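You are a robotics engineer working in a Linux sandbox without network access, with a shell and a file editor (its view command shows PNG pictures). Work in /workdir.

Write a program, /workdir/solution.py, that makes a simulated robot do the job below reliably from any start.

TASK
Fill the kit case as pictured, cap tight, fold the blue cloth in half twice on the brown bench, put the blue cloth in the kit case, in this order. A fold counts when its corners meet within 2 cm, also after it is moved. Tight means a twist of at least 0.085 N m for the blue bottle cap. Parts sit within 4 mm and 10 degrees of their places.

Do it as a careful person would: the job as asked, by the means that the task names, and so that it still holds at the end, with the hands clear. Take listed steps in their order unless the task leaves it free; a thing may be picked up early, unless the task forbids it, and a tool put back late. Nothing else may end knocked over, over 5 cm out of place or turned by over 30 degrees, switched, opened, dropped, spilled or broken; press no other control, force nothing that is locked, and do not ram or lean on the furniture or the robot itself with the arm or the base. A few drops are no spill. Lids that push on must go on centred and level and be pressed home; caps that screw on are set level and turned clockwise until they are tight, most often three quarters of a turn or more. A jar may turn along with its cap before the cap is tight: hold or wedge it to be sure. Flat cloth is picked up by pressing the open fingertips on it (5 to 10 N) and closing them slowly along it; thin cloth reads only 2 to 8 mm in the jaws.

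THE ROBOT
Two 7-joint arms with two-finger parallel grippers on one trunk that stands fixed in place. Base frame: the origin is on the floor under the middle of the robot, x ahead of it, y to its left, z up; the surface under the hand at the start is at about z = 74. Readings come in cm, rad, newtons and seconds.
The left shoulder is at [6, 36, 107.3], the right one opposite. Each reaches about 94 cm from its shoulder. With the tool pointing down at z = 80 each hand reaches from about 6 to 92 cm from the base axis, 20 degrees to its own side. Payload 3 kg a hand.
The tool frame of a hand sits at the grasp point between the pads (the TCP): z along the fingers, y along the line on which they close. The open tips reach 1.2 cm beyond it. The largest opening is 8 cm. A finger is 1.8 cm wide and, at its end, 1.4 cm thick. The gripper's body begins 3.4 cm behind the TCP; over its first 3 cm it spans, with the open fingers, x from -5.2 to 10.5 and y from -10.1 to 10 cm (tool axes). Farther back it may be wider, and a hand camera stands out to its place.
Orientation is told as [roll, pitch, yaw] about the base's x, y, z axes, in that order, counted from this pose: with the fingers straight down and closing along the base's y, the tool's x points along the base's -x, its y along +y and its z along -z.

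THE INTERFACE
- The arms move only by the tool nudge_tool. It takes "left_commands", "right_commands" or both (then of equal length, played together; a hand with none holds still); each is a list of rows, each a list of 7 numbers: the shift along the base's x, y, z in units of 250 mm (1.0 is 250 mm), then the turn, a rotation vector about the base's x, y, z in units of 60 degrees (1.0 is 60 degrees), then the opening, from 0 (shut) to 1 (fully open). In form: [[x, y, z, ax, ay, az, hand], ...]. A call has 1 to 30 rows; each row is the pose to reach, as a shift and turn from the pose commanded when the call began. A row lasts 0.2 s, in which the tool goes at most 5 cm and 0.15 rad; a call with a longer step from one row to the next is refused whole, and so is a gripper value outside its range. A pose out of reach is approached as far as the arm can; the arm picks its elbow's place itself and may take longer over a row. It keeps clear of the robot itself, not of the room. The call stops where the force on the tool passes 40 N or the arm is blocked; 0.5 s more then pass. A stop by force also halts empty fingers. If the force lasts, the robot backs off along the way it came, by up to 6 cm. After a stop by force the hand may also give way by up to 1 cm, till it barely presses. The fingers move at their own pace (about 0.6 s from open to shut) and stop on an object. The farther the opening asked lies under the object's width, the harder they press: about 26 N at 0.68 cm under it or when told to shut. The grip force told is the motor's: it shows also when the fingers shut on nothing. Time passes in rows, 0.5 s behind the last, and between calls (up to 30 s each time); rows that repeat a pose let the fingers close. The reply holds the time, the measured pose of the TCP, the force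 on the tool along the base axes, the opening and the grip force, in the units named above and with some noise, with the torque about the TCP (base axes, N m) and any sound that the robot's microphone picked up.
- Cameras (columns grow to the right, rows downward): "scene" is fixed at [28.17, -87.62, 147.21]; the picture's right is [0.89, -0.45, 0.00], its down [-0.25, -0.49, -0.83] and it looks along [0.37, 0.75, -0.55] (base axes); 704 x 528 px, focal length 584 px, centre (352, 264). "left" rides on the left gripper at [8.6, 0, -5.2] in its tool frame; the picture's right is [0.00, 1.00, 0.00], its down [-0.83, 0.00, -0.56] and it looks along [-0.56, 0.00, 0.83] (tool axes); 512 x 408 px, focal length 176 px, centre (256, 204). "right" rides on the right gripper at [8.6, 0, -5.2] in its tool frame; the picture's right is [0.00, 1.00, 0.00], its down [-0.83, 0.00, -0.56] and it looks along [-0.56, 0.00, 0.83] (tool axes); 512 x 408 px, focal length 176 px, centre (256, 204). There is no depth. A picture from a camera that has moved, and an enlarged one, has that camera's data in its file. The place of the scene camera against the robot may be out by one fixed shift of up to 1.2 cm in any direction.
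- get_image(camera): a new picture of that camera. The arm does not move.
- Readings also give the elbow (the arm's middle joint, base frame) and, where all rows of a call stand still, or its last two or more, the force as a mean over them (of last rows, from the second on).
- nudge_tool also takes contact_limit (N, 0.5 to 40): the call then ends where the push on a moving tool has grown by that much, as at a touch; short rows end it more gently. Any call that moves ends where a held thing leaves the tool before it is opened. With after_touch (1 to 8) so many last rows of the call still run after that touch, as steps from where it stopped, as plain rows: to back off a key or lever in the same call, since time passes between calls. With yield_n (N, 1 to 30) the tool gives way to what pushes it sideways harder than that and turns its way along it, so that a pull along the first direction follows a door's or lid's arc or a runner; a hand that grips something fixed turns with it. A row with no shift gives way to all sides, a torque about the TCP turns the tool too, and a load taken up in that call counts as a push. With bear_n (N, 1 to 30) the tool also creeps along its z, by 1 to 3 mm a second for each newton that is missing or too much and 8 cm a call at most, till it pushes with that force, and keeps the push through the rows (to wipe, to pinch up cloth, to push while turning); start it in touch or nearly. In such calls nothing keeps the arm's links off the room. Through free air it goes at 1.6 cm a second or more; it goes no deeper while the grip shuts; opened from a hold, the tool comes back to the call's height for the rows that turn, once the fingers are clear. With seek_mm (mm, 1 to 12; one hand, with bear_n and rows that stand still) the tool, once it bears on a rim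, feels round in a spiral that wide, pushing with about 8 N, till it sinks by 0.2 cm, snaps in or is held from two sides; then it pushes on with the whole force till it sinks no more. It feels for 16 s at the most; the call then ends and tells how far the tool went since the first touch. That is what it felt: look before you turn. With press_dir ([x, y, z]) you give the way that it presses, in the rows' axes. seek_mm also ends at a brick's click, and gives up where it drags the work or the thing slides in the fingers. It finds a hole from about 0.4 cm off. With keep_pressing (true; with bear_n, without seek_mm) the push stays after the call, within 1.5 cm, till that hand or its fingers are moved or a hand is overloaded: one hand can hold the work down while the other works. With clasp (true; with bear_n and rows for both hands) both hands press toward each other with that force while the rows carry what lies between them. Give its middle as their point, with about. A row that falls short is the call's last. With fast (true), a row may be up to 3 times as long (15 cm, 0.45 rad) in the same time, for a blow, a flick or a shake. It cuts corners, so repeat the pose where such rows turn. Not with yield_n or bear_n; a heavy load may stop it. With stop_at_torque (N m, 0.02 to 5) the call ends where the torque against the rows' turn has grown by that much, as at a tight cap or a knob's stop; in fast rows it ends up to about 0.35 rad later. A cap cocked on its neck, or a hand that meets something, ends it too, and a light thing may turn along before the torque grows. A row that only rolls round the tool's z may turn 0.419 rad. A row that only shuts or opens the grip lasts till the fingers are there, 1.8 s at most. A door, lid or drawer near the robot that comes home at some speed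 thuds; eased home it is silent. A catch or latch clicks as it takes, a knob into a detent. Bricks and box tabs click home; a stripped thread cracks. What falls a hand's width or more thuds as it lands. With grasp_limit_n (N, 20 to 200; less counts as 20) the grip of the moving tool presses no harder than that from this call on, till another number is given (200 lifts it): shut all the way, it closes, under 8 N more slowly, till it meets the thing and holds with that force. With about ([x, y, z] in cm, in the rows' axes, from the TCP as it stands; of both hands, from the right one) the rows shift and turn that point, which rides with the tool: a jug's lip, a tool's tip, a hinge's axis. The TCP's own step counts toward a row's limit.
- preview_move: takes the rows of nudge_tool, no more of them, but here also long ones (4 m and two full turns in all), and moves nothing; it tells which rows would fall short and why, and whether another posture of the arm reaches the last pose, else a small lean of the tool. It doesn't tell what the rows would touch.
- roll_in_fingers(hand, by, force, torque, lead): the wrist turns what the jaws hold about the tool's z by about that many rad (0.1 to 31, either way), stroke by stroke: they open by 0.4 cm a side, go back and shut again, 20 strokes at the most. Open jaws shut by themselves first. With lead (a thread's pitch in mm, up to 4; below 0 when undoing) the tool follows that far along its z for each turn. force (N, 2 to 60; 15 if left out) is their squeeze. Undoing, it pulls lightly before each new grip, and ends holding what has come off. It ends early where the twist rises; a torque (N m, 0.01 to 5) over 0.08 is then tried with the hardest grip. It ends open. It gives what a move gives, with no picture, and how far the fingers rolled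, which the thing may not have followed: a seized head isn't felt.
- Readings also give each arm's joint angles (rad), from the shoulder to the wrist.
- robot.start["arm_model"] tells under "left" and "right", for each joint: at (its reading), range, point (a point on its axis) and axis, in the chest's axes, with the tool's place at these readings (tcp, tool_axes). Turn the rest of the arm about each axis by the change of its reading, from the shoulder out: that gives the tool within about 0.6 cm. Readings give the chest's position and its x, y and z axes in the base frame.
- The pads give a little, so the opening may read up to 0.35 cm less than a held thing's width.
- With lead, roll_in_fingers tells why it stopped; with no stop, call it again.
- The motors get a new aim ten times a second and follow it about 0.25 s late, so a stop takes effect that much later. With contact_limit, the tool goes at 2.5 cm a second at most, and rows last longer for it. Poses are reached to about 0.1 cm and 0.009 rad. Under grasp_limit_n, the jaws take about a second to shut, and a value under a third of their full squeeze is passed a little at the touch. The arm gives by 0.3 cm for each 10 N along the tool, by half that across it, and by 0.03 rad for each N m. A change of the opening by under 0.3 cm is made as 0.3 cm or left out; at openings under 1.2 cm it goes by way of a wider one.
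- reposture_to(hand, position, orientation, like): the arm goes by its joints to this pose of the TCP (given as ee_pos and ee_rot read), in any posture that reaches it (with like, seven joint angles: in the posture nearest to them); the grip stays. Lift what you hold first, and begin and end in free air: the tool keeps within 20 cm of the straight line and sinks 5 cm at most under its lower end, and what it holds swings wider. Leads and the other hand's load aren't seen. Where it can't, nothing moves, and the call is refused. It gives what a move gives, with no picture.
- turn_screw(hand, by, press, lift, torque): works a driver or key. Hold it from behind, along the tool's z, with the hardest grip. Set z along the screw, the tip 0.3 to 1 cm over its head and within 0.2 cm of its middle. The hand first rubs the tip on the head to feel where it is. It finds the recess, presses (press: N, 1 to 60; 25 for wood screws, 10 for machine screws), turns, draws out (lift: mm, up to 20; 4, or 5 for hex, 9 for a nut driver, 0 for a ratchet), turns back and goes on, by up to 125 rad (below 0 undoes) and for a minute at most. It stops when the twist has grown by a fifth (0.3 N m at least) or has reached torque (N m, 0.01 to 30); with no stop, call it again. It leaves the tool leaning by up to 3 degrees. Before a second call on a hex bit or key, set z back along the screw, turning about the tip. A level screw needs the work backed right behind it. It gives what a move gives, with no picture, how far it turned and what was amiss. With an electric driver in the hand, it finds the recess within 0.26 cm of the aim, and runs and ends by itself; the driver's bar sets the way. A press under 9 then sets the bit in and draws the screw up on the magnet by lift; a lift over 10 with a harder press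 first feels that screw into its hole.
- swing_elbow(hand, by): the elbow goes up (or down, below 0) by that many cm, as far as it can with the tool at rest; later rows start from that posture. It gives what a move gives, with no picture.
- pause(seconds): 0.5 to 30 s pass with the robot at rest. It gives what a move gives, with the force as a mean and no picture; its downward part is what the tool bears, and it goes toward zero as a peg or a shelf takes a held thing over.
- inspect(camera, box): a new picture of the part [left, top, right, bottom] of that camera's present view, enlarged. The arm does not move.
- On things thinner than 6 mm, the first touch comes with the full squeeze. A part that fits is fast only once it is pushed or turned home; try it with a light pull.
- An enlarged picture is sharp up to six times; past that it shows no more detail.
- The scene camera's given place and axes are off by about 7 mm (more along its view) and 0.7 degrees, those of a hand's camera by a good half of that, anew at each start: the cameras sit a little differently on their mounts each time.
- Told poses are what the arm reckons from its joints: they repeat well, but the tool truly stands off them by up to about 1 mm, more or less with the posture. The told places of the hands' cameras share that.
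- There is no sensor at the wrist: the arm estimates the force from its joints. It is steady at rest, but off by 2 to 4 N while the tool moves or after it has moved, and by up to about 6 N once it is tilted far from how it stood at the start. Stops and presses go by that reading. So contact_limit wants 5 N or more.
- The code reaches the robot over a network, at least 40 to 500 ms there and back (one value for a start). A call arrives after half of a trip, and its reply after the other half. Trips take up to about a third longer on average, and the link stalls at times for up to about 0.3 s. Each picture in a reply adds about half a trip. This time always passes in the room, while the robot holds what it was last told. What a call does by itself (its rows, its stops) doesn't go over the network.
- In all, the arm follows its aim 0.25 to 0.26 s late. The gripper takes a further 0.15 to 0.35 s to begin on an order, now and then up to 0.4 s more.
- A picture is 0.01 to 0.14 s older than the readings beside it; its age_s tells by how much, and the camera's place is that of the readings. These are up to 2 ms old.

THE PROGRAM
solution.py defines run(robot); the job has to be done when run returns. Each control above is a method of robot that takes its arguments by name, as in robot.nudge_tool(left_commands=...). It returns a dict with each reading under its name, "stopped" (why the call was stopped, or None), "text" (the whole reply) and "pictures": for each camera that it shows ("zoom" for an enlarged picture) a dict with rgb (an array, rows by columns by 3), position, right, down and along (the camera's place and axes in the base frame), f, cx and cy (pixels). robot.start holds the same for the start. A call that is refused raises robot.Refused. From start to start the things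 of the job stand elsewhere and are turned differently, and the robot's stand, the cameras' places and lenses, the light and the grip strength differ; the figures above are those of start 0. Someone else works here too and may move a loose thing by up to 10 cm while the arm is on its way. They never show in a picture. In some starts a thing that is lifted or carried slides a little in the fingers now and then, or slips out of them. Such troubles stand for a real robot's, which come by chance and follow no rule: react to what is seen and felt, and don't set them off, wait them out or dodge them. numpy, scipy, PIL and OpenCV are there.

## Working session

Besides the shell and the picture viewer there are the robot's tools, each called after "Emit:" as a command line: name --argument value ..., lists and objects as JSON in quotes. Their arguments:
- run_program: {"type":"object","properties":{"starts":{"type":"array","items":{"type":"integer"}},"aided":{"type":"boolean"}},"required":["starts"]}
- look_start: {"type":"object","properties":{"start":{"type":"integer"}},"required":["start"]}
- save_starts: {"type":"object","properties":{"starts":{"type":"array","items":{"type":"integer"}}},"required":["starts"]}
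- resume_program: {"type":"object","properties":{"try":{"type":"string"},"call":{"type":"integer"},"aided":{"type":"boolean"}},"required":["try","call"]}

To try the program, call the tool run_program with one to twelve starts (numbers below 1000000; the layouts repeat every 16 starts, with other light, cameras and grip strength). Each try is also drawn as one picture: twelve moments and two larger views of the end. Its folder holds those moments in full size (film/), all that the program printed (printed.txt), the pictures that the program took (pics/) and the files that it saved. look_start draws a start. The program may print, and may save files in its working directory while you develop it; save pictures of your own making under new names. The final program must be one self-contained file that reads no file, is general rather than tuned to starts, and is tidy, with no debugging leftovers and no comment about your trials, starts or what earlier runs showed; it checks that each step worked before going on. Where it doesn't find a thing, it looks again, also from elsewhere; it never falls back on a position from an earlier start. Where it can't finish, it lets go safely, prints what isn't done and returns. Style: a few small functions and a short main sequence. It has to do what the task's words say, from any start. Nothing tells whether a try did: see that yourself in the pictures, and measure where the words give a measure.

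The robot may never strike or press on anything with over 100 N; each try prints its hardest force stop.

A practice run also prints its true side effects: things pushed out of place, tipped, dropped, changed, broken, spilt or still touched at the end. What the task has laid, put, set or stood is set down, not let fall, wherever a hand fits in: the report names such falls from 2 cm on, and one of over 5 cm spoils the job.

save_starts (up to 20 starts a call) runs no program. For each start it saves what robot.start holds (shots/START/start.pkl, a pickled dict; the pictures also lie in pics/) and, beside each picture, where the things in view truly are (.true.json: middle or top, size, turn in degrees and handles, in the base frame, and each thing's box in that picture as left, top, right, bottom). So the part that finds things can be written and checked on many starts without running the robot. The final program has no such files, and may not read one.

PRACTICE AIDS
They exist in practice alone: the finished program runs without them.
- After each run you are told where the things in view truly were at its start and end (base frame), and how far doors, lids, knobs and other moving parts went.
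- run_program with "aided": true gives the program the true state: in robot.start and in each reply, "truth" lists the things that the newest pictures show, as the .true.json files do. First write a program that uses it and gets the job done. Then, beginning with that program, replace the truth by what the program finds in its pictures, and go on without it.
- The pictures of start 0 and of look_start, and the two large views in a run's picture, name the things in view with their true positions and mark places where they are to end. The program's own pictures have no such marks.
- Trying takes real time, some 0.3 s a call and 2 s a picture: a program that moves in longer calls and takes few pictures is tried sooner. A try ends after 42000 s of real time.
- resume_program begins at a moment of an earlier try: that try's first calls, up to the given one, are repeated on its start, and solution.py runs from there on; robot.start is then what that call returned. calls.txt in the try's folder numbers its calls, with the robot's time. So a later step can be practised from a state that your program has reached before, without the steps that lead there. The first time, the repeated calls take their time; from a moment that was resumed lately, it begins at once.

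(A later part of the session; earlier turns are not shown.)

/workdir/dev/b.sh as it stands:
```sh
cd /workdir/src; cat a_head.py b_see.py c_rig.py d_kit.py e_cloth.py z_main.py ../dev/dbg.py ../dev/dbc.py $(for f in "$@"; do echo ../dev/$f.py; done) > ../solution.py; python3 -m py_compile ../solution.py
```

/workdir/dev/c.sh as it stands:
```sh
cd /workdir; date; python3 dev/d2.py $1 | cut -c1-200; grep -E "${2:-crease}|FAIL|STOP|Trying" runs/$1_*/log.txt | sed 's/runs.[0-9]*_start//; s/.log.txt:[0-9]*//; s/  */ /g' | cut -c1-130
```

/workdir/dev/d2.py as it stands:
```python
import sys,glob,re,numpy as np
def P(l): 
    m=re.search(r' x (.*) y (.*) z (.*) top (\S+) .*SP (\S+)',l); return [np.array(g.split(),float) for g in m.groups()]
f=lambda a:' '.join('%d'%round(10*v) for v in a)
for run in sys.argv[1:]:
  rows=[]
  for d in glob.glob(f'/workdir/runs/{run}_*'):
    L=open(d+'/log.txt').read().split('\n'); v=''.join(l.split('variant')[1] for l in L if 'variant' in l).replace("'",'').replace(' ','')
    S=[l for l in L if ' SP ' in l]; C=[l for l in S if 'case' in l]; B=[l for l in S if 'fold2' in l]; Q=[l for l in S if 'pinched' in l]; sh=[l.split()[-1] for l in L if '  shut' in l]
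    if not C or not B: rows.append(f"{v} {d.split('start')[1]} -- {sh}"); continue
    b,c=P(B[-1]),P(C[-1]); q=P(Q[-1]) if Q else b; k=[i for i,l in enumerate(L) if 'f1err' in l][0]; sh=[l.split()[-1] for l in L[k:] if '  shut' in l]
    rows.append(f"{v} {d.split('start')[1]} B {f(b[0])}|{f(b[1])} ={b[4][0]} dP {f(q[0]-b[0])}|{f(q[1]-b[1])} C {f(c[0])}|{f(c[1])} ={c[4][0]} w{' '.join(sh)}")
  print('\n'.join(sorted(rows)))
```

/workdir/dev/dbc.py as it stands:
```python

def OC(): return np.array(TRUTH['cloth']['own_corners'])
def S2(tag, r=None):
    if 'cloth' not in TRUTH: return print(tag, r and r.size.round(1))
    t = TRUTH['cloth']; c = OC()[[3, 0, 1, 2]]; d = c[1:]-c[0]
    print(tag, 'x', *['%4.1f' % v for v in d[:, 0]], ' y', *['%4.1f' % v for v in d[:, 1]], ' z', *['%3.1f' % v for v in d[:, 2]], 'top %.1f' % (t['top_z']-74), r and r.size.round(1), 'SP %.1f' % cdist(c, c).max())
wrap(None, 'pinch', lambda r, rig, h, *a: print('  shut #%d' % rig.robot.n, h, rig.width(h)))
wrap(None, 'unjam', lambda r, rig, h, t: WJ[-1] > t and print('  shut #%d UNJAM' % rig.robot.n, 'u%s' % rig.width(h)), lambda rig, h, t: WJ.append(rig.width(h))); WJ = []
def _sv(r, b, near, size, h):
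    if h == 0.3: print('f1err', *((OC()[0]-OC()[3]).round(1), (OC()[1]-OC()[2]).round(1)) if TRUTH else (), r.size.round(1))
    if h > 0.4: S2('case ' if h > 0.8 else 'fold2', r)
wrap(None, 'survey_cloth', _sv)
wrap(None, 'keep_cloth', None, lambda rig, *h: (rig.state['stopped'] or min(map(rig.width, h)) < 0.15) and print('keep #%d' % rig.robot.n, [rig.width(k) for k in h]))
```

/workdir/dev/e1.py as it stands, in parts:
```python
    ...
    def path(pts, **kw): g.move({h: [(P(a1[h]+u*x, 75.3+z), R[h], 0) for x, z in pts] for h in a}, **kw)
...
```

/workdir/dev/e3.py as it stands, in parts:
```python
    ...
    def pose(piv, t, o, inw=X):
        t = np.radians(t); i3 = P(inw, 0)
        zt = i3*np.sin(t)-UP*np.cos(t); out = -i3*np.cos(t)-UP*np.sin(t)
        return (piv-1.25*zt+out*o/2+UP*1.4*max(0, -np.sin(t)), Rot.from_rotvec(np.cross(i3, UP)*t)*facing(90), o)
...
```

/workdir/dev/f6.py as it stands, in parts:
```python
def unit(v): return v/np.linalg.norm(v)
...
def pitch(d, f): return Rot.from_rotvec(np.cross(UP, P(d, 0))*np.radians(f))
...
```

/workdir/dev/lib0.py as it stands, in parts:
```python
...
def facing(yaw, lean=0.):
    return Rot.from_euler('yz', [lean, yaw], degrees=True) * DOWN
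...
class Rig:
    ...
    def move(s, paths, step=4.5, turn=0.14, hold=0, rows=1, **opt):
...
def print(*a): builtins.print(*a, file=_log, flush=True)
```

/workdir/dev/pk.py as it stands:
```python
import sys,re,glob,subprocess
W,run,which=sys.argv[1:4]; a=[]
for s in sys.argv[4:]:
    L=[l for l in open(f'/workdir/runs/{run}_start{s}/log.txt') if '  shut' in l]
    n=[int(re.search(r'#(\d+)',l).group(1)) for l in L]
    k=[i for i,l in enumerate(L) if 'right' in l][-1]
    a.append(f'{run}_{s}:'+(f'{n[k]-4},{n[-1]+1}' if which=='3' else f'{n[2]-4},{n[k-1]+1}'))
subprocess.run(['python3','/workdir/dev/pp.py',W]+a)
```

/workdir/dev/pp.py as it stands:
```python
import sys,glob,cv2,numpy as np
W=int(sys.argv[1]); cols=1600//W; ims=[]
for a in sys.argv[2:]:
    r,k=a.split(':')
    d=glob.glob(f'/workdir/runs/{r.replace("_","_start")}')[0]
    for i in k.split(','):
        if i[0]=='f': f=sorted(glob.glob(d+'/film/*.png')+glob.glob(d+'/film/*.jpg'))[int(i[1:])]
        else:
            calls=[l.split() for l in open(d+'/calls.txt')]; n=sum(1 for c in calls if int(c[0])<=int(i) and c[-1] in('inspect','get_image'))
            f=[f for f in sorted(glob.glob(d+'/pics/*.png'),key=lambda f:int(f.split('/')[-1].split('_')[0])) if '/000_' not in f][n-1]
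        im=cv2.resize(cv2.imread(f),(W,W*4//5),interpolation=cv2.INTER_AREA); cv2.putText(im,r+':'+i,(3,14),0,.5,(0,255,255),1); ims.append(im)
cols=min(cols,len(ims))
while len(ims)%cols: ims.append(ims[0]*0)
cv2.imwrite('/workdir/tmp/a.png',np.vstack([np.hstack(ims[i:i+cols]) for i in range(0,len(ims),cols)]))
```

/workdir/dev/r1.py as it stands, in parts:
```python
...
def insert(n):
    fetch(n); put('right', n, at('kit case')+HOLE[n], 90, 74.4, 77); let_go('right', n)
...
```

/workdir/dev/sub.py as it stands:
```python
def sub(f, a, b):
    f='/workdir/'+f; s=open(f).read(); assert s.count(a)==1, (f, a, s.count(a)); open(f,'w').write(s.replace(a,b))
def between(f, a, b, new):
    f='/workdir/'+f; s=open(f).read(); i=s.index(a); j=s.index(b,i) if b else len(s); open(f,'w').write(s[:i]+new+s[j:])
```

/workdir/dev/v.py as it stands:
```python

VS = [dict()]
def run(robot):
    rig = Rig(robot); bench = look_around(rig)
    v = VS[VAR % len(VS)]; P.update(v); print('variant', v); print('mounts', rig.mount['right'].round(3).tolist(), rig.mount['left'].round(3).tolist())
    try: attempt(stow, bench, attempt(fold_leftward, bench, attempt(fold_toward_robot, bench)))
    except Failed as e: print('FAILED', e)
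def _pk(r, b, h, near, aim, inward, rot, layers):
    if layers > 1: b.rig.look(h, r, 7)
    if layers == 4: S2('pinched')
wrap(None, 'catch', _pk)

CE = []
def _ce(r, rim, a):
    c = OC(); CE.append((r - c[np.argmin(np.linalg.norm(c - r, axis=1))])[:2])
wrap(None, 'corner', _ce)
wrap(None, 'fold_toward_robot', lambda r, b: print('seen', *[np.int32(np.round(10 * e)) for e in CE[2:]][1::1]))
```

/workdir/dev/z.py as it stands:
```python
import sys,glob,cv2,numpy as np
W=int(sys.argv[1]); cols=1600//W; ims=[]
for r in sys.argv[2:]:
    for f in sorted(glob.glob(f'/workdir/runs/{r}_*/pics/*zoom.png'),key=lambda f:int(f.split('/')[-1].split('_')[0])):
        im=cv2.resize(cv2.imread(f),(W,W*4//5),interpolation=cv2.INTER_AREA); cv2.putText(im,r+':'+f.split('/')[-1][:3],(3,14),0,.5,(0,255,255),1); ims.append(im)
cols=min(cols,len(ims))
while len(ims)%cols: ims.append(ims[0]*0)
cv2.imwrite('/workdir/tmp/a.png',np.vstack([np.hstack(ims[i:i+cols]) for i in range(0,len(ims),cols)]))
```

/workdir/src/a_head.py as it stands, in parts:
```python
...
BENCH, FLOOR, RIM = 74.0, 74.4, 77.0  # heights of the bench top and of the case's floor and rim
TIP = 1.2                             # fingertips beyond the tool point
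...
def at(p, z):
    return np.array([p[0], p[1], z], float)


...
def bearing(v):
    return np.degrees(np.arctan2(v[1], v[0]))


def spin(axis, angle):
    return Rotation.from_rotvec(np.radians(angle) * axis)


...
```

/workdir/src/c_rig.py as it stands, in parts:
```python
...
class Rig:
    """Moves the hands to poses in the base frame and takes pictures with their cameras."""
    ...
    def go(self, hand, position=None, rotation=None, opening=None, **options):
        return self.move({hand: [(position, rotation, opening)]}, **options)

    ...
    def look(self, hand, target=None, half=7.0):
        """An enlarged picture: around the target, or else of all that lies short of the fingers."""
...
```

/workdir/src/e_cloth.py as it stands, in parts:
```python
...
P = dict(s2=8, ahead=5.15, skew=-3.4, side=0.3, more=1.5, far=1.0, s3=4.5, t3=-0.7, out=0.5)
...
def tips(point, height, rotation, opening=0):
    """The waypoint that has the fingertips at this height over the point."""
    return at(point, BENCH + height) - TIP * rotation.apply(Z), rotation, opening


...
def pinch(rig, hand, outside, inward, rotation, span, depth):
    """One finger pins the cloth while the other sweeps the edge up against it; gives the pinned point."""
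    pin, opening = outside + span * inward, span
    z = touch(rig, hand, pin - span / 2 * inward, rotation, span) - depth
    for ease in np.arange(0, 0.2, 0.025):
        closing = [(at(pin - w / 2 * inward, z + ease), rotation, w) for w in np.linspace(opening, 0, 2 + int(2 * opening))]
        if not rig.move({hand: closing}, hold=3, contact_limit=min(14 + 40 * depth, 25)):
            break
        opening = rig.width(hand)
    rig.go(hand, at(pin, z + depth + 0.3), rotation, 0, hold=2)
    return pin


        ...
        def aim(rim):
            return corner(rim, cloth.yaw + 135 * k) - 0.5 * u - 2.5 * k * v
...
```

```bash
cd /workdir; sh dev/c.sh 144 'f1err|seen'
```

```text
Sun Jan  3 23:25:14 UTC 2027
{} 100 B -2 -3 -2|-1 10 5 =1.4 dP 0 1 -2|2 0 -8 C 1 -4 -7|-1 0 -15 =1.8 w0.38 0.38
{} 106 B -8 -6 -4|-1 10 2 =1.4 dP 0 0 0|2 3 0 C -5 1 1|0 16 2 =1.8 w0.59 0.66
{} 108 B -2 -2 0|1 12 4 =1.4 dP 0 0 -2|0 -1 -7 C -7 -6 -7|1 3 -11 =1.5 w0.54 0.35
{} 109 B -1 6 -2|-3 10 1 =1.7 dP -1 -2 0|0 0 -2 C -14 3 -2|-19 5 -6 =3.0 w0.34 0.37
{} 32 B -6 -3 -4|-4 10 2 =1.6 dP -1 -1 -3|0 -1 -8 C -5 -6 -8|-2 0 -15 =1.9 w0.3 0.38
{} 36 B 5 6 -1|3 8 1 =1.2 dP -1 -1 0|0 1 -5 C -3 -1 -9|-4 -6 -20 =2.2 w0.32 0.41
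{} 48 B -3 16 4|6 7 2 =2.0 dP -2 -2 -2|0 2 -6 C -14 -1 -2|-5 -2 -16 =1.8 w0.42 0.35
{} 53 B -6 -3 -1|-3 15 7 =1.9 dP -1 1 -2|1 0 -4 C -6 1 3|-2 16 3 =2.1 w0.34 0.61
{} 67 B -15 -12 -6|-2 11 3 =1.9 dP -1 -1 -2|0 0 -3 C -14 -8 -2|-3 15 3 =2.1 w0.45 0.45
{} 68 B -5 -2 -4|-2 9 0 =1.2 dP -1 0 -2|0 0 -6 C -5 -8 -6|1 0 -10 =1.4 w0.41 0.34
{} 96 B 6 0 6|5 5 12 =1.4 dP -1 0 1|1 0 -2 C 2 0 6|1 -1 7 =1.0 w0.26 0.46
{} 99 B -7 0 -5|-3 7 -1 =1.4 dP 0 0 -2|1 1 -7 C -3 -2 -7|0 0 -14 =1.7 w0.34 0.39
100 seen [-1 -1] [9 5] [0 0] [-2 0] [1 0]
100 f1err [ 0. -0.3 0.2] [0.3 0.6 0.1] [15.7 30.9]
106 seen [0 0] [1 5] [-1 0] [-3 -1] [-2 0]
106 f1err [-0.6 -0.3 0. ] [0.4 0.4 0.2] [15.6 31.3]
108 seen [0 0] [15 8] [0 0] [0 0] [-2 1] [-1 0]
108 f1err [ 0. -0.3 0.4] [0.3 0.4 0.2] [15.8 31.2]
109 seen [0 0] [1 4] [1 0] [-2 0] [-1 -1]
109 f1err [ 0. -0.4 0.2] [0.9 0.4 0.1] [15.8 31. ]
32 seen [0 1] [4 5] [1 0] [-3 -1] [1 1]
32 f1err [-0.5 -0.7 0.2] [0.7 0.3 0.1] [15.6 30.9]
36 seen [0 0] [2 9] [0 1] [-1 0] [0 2]
36 f1err [ 0.8 -0.1 0.1] [0.7 0.9 0.1] [16. 31.]
48 seen [0 0] [3 3] [1 0] [-1 0] [1 0]
48 f1err [0. 0.1 0.1] [-0.4 0.8 0. ] [15.4 31.1]
53 seen [0 0] [4 7] [0 0] [-3 0] [-2 1]
53 f1err [-0.5 -0.6 0.1] [0.4 0.3 0.2] [15.6 31.2]
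67 seen [-1 -1] [-2 5] [0 1] [-2 1] [-2 -1]
67 f1err [-1.4 -0.4 0. ] [-0.3 0.2 0. ] [15.5 31.2]
67 STOP #96 stopped in row 9 (right hand): the force on the tool passed its limit at 40 N (the readings are from after the stop); 
68 seen [-1 0] [11 5] [0 0] [-3 0] [ 0 -1]
68 f1err [-0.5 -0.5 0. ] [0.6 0.7 0.2] [15.8 30.8]
96 seen [0 1] [5 6] [0 0] [-3 0] [0 1]
96 f1err [0.9 0.4 0. ] [-0.3 1.2 0. ] [15.7 31.2]
99 seen [ 0 -1] [1 5] [1 0] [-2 0] [0 0]
99 f1err [-0.5 -0.5 0. ] [0.8 0.4 0.2] [15.7 30.9]
```

```bash
cd /workdir; sed -i 's/^P = dict.*/P = dict(s2=8, ahead=5.3, skew=-3.6, side=0.3, more=1.05, far=1.0, s3=4.8, t3=-0.5, out=0.5)/' src/e_cloth.py; cut -c1-250 runs/144_start67/log.txt | tail -9; sed -n 93,100p runs/144_start67/calls.txt; cat runs/144_start109/log.txt | tail -5;  python3 dev/pk.py 400 144 3 109 36 68 99; cp tmp/a.png tmp/b.png; python3 dev/pp.py 400 144_109:103 144_36:117 144_68:107 144_99:118; python3 -c "
import cv2,numpy as np
cv2.imwrite('tmp/a.png',np.vstack([cv2.imread('tmp/b.png'),cv2.imread('tmp/a.png')]))"
```

```text
127 seen [-1 -1] [-2  5] [0 1] [-2  1] [-2 -1]
146 f1err [-1.4 -0.4  0. ] [-0.3  0.2  0. ] [15.5 31.2]
172   shut #86 left 0.45
195 fold2 x -1.5 -1.2 -0.6  y -0.2  1.1  0.3  z 0.0 1.0 0.8 top 2.6 [15.6 16. ] SP 1.9
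195 STOP #96 stopped in row 9 (right hand): the force on the tool passed its limit at 40 N (the readings are from after the stop); the commande
214 fold2 x -1.5 -1.2 -0.6  y -0.2  1.1  0.3  z 0.0 1.0 0.8 top 2.6 [15.6 15.9] SP 1.9
230   shut #111 right 0.45
230 pinched x -1.6 -1.3 -0.8  y -0.2  1.1  0.0  z 0.0 1.0 0.7 top 4.5 None SP 2.0
246 case  x -1.4 -0.8 -0.2  y -0.3  1.5  0.3  z 0.0 0.8 0.6 top 4.3 [15.5 15.4] SP 2.1
93 189.4 s reposture_to
94 194.8 s nudge_tool
95 194.9 s inspect
96 197.4 s nudge_tool
97 198.8 s nudge_tool
98 199.6 s reposture_to
99 205.9 s nudge_tool
100 209.5 s nudge_tool
187 fold2 x -0.1  0.6 -0.1  y -0.3  1.0  0.1  z 0.0 1.0 1.1 top 3.4 [16.1 16. ] SP 1.8
202 fold2 x -0.1  0.6 -0.2  y -0.3  1.0  0.1  z 0.0 0.8 1.0 top 3.4 [16.3 15.8] SP 1.7
217   shut #96 right 0.37
217 pinched x -0.2  0.4 -0.2  y -0.3  1.0 -0.1  z 0.1 0.7 0.9 top 4.6 None SP 1.6
234 case  x -1.4  0.3 -0.2  y -1.9  0.5 -0.6  z -0.2 0.5 0.5 top 4.5 [16.5 14.9] SP 3.0
```

View /workdir/tmp/a.png

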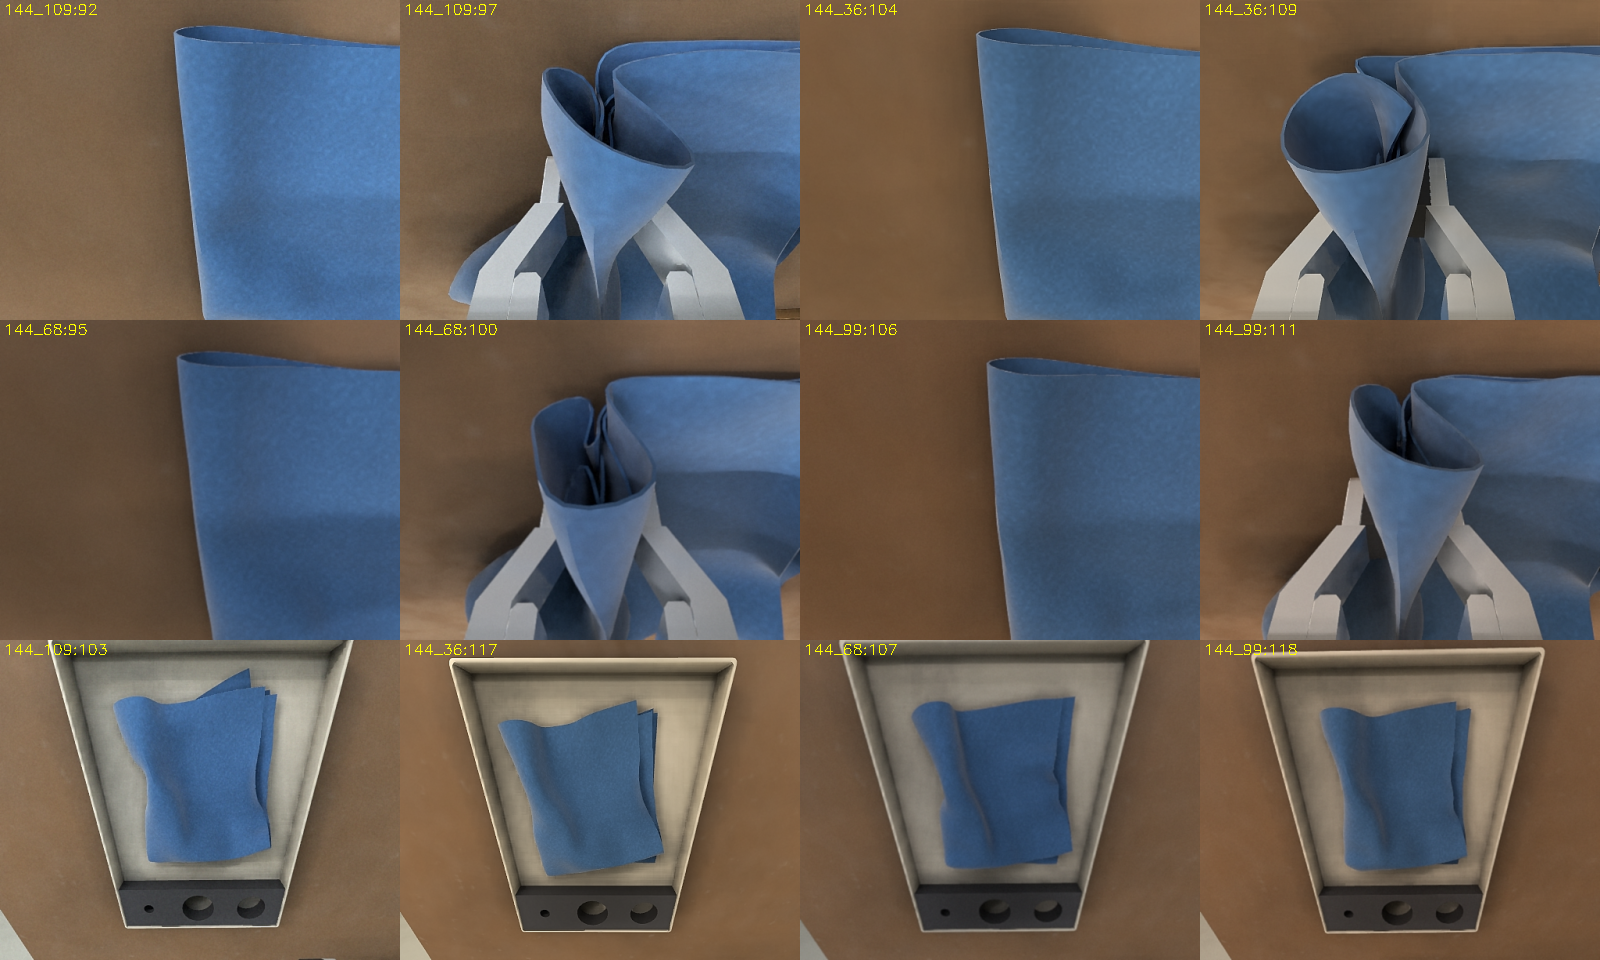

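```bash
cd /workdir; cat > dev/w6.py <<'E'

def run(robot):
    V = dict(H=0.9, L=0); V.update(VS[(RUN - R0) % len(VS)]); print(START, VS[(RUN - R0) % len(VS)])
    rig = Rig(robot); h = 'right'
    p, R = rig.pose(h); rig.aim[h] = (p, R, 0); v = unit(at(R.apply(Y), 0)); u = np.cross(v, Z); taken = facing(bearing(u))
    pin = at(p, BENCH); middle = pin + 0.3 * v + 3.3 * u
    home = at(np.array(CASES[START % 16]) - (3, 0), BENCH); end = home + spin(Z, -bearing(u)).apply(pin - middle) - Y
    def see(tag):
        rig.look(h, rig.aim[h][0] - 3 * Z, 13); S2('\n  ' + tag + ' F %s' % rig.state['right_contact_force'][2])
    def over(behind, height, lean, opening=0): return tips(end + behind * Y, height, pitch(Y, lean) * facing(0), opening)
    rig.move({h: [tips(pin, 3, taken), tips(pin + 2.5 * v, 11.5, taken), over(16.5, 11.5, 0)]}, step=1.5); see('hang')
    rig.move({h: [over(12.5, 6, 0), over(5, 5, 0), over(1, 3, 12), over(0, 2.4, 12)]}, step=1.2); see('low ')
    rig.move({h: [over(-1, V['H'], V['L'])]}, step=0.3, contact_limit=8); see('down')
    z = rig.aim[h][0][2] - TIP - BENCH
    rig.go(h, *over(-5, z, V['L'], 8), rows=8, hold=2); see('open')
    rig.go(h, *over(-5, 12, 0, 8), step=1.5); see('case')
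CASES = [(49,-22),(64,-32),(44,-32),(49,-27),(49,-27),(54,-32),(44,-32),(39,-27),(54,-32),(54,-32),(49,-22),(44,-32),(49,-37),(54,-32),(39,-32),(39,-32)]
E
cat > dev/vs.py <<'E'

R0 = 145; VS = [dict()]
E
cat > dev/l2.sh <<'E'
cd /workdir; for r in "$@"; do cut -c1-170 runs/${r}_*/log.txt | grep -v '^[0-9]* $' | sed 's/  */ /g; s/ None//'; done
E
sh dev/b.sh m h0 vs w6
```

```text
(no output)
```

Emit:
resume_program --try "144_start99" --call 111 --aided true

```text
start 99: the program ran to its end; ended at 256 s after 12 calls; force stops 0; side effects: none; picture: runs/145_start99/film.png
truly, at the start (base frame, cm): silver dip bottle middle [39.7, 26.0, 77.6], turned 147.0 degrees; red polish pot middle [69.7, 16.3, 76.2], turned 85.0 degrees; round brush middle [51.9, 34.3, 79.2], turned 119.0 degrees; blue bottle cap middle [64.9, 40.7, 74.8], turned 70.0 degrees; white pot lid middle [40.7, 39.2, 74.5], turned 68.0 degrees; blue cloth middle [57.2, 5.3, 74.0], its own corners [[40.7, 20.2, 74.1], [42.4, -10.0, 74.1], [72.7, -9.0, 74.1], [71.1, 21.2, 74.1]], 100% lying open; brown bench top [64.0, 3.0, 74.0], turned -90.0 degrees; kit case top [46.0, -27.0, 74.4], turned -90.0 degrees; brush block middle [51.9, 34.3, 75.2], turned -61.0 degrees; care kit leaflet middle [83.7, -9.0, 87.3], turned -94.0 degrees; kit case middle [49.0, -27.0, 75.5], turned -90.0 degrees
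truly, at the end (base frame, cm): silver dip bottle middle [39.7, 26.0, 77.6], turned 147.0 degrees; red polish pot middle [62.6, 14.7, 76.1], turned 84.0 degrees; round brush middle [51.9, 34.3, 79.2], turned 119.0 degrees; blue bottle cap middle [64.9, 40.7, 74.8], turned 70.0 degrees; white pot lid middle [40.7, 39.2, 74.5], turned 68.0 degrees; blue cloth middle [44.8, -28.8, 75.1], its own corners [[37.2, -22.6, 74.6], [37.4, -22.5, 74.9], [36.6, -23.4, 75.0], [37.7, -22.5, 74.5]], 25% lying open; brown bench top [64.0, 3.0, 74.0], turned -90.0 degrees; kit case top [45.6, -28.4, 74.4], turned -88.0 degrees; kit case middle [48.6, -28.2, 75.5], turned -88.0 degrees; brush block middle [51.9, 34.3, 75.2], turned -61.0 degrees
```

Emit:
resume_program --try "144_start36" --call 109 --aided true

```text
start 36: the program ran to its end; ended at 228 s after 12 calls; force stops 0; side effects: none; picture: runs/146_start36/film.png
truly, at the start (base frame, cm): silver dip bottle middle [42.5, 38.1, 77.6], turned -62.0 degrees; red polish pot middle [51.6, 26.2, 76.1], turned -141.0 degrees; round brush middle [58.8, 34.0, 79.2], turned 97.0 degrees; blue bottle cap middle [57.8, 27.0, 74.8], turned -94.0 degrees; white pot lid middle [41.2, 30.8, 74.5], turned 141.0 degrees; blue cloth middle [49.1, 2.2, 74.0], its own corners [[33.4, 17.9, 74.1], [33.5, -12.3, 74.1], [63.8, -12.9, 74.1], [63.8, 17.4, 74.1]], 100% lying open; brown bench top [64.0, 3.0, 74.0], turned -90.0 degrees; kit case top [46.0, -27.0, 74.4], turned -90.0 degrees; brush block middle [58.8, 34.0, 75.2], turned -83.0 degrees; kit case middle [49.0, -27.0, 75.5], turned -90.0 degrees; care kit leaflet middle [85.4, 14.3, 87.3], turned -95.0 degrees
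truly, at the end (base frame, cm): silver dip bottle middle [42.5, 38.1, 77.6], turned -62.0 degrees; red polish pot middle [51.6, 26.2, 76.1], turned -141.0 degrees; round brush middle [58.8, 34.0, 79.2], turned 97.0 degrees; blue bottle cap middle [57.8, 27.0, 74.8], turned -94.0 degrees; white pot lid middle [41.2, 30.8, 74.5], turned 141.0 degrees; blue cloth middle [44.8, -28.9, 75.1], its own corners [[36.5, -23.3, 74.7], [36.9, -23.2, 75.1], [36.0, -24.5, 75.0], [37.0, -22.8, 74.7]], 26% lying open; brown bench top [64.0, 3.0, 74.0], turned -90.0 degrees; kit case top [45.6, -28.3, 74.4], turned -88.0 degrees; kit case middle [48.6, -28.2, 75.5], turned -88.0 degrees; brush block middle [58.8, 34.0, 75.2], turned -83.0 degrees
```

Emit:
resume_program --try "144_start109" --call 97 --aided true

```text
start 109: the program ran to its end; ended at 237 s after 12 calls; force stops 0; side effects: none; picture: runs/147_start109/film.png
truly, at the start (base frame, cm): silver dip bottle middle [49.0, 33.4, 77.6], turned 43.0 degrees; red polish pot middle [53.9, 23.8, 76.1], turned -135.0 degrees; round brush middle [63.9, 19.2, 79.2], turned 95.0 degrees; blue bottle cap middle [47.2, 21.2, 74.8], turned 39.0 degrees; white pot lid middle [64.5, 34.8, 74.5], turned 169.0 degrees; blue cloth middle [57.0, -3.2, 74.0], its own corners [[39.2, 10.2, 74.1], [43.6, -19.8, 74.1], [73.7, -16.0, 74.1], [69.4, 13.9, 74.1]], 100% lying open; brown bench top [69.0, -2.0, 74.0], turned -90.0 degrees; kit case top [51.0, -32.0, 74.4], turned -90.0 degrees; kit case middle [54.0, -32.0, 75.5], turned -90.0 degrees; brush block middle [63.9, 19.2, 75.2], turned -85.0 degrees; care kit leaflet middle [88.5, 1.6, 87.3], turned -79.0 degrees
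truly, at the end (base frame, cm): silver dip bottle middle [49.0, 33.4, 77.6], turned 43.0 degrees; red polish pot middle [53.9, 23.8, 76.1], turned -135.0 degrees; round brush middle [63.9, 19.2, 79.2], turned 95.0 degrees; blue bottle cap middle [47.2, 21.2, 74.8], turned 39.0 degrees; white pot lid middle [64.5, 34.8, 74.5], turned 169.0 degrees; blue cloth middle [49.4, -33.6, 75.3], its own corners [[40.3, -29.8, 74.5], [42.1, -27.3, 75.0], [41.4, -28.5, 75.3], [41.4, -28.3, 74.5]], 23% lying open; brown bench top [69.0, -2.0, 74.0], turned -90.0 degrees; kit case top [50.5, -33.3, 74.4], turned -87.0 degrees; kit case middle [53.5, -33.1, 75.5], turned -87.0 degrees
```

```bash
cd /workdir; sh dev/l2.sh 145 146 147; python3 dev/z.py 266 145 146 147
```

```text
 99 {}
 hang F -0.4 x -0.2 0.5 0.0 y 0.3 2.0 2.6 z 0.2 0.0 1.5 top 15.7 SP 3.0
 low F 1.2 x -0.4 -0.2 -0.6 y -0.1 -0.1 -1.6 z 0.0 0.4 0.4 top 6.6 SP 1.8
 down F 1.5 x -0.4 -0.2 -0.6 y -0.1 -0.2 -1.7 z 0.1 0.6 0.6 top 5.1 SP 1.9
 open F 5.0 x -0.4 -0.3 -1.1 y -0.1 0.0 -0.9 z 0.1 0.4 0.5 top 3.5 SP 1.5
 case F -1.4 x -0.5 -0.3 -1.1 y -0.1 0.0 -0.9 z 0.1 0.4 0.5 top 3.4 SP 1.5
 36 {}
 hang F 0.3 x -0.5 0.3 -0.3 y 0.3 2.0 2.9 z 0.7 0.8 2.1 top 15.8 SP 3.6
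 low F 0.2 x -0.5 -0.1 -0.8 y -0.4 -0.7 -2.2 z 0.0 0.4 0.2 top 6.6 SP 2.3
 down F 2.4 x -0.5 -0.1 -0.8 y -0.4 -0.6 -2.2 z 0.0 0.5 0.6 top 5.2 SP 2.4
 open F 4.1 x -0.4 0.0 -1.0 y -0.5 -0.5 -1.7 z 0.0 0.4 0.3 top 3.2 SP 2.0
 case F 0.0 x -0.5 -0.1 -1.0 y -0.5 -0.4 -1.7 z 0.0 0.4 0.3 top 3.2 SP 2.0
 109 {}
 hang F -1.0 x -2.0 -0.3 -0.8 y 0.3 1.9 2.4 z 2.4 0.1 1.5 top 15.7 SP 3.3
 low F 0.5 x -1.2 0.5 0.0 y -2.0 0.4 -0.9 z 0.0 0.3 0.4 top 6.5 SP 3.0
 down F -0.8 x -1.2 0.6 0.2 y -2.0 0.1 -1.2 z 0.0 0.7 1.0 top 5.1 SP 2.9
 open F 2.8 x -1.1 0.7 0.0 y -1.5 1.0 -0.2 z 0.0 0.5 0.8 top 4.3 SP 3.1
 case F -1.8 x -1.1 0.7 0.0 y -1.5 1.0 -0.2 z 0.0 0.5 0.8 top 4.3 SP 3.1
```

View /workdir/tmp/a.png

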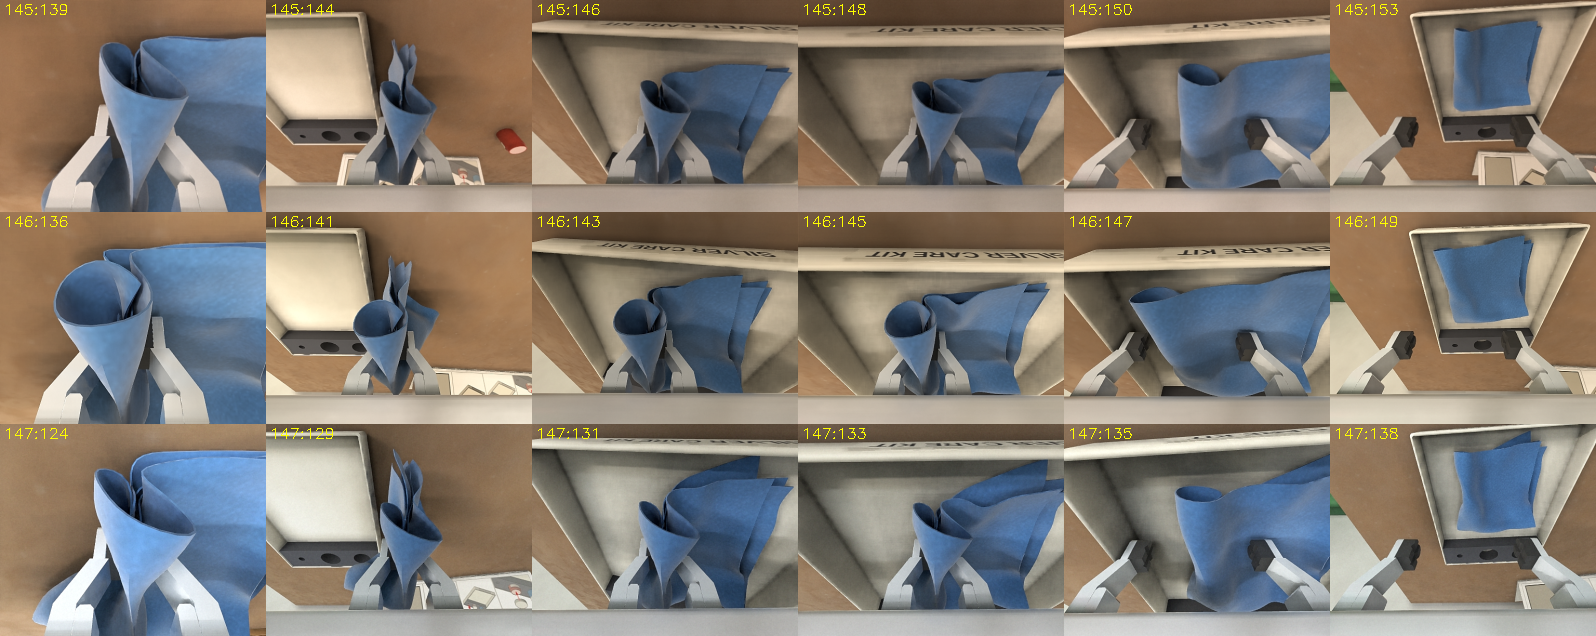

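```bash
cd /workdir; python3 - <<'E'
import sys; sys.path.insert(0,'dev')
from sub import *
f='src/e_cloth.py'
sub(f,"""    for ease in np.arange(0, 0.2, 0.025):
        closing = [(at(pin - w / 2 * inward, z + ease), rotation, w) for w in np.linspace(opening, 0, 2 + int(2 * opening))]
""","""    drift = P.get('drift', 0) * (span > 7)
    if span > 7 and P.get('pre'):
        rig.go(hand, at(pin - span / 2 * inward, z + depth), hold=1)
        pin = pin + P['pre'] * inward
        rig.go(hand, at(pin - span / 2 * inward, z + depth), step=0.2)
    pin = pin + drift * inward
    for ease in np.arange(0, 0.2, 0.025):
        closing = [(at(pin - w * (0.5 + drift / span) * inward, z + ease), rotation, w) for w in np.linspace(opening, 0, 2 + int(2 * opening))]
""")
sub('dev/v.py',"VS = [dict()]","VS = [dict(drift=2.0), dict(pre=1.3, out=1.2)]")
E
sh dev/b.sh v
```

```text
(no output)
```

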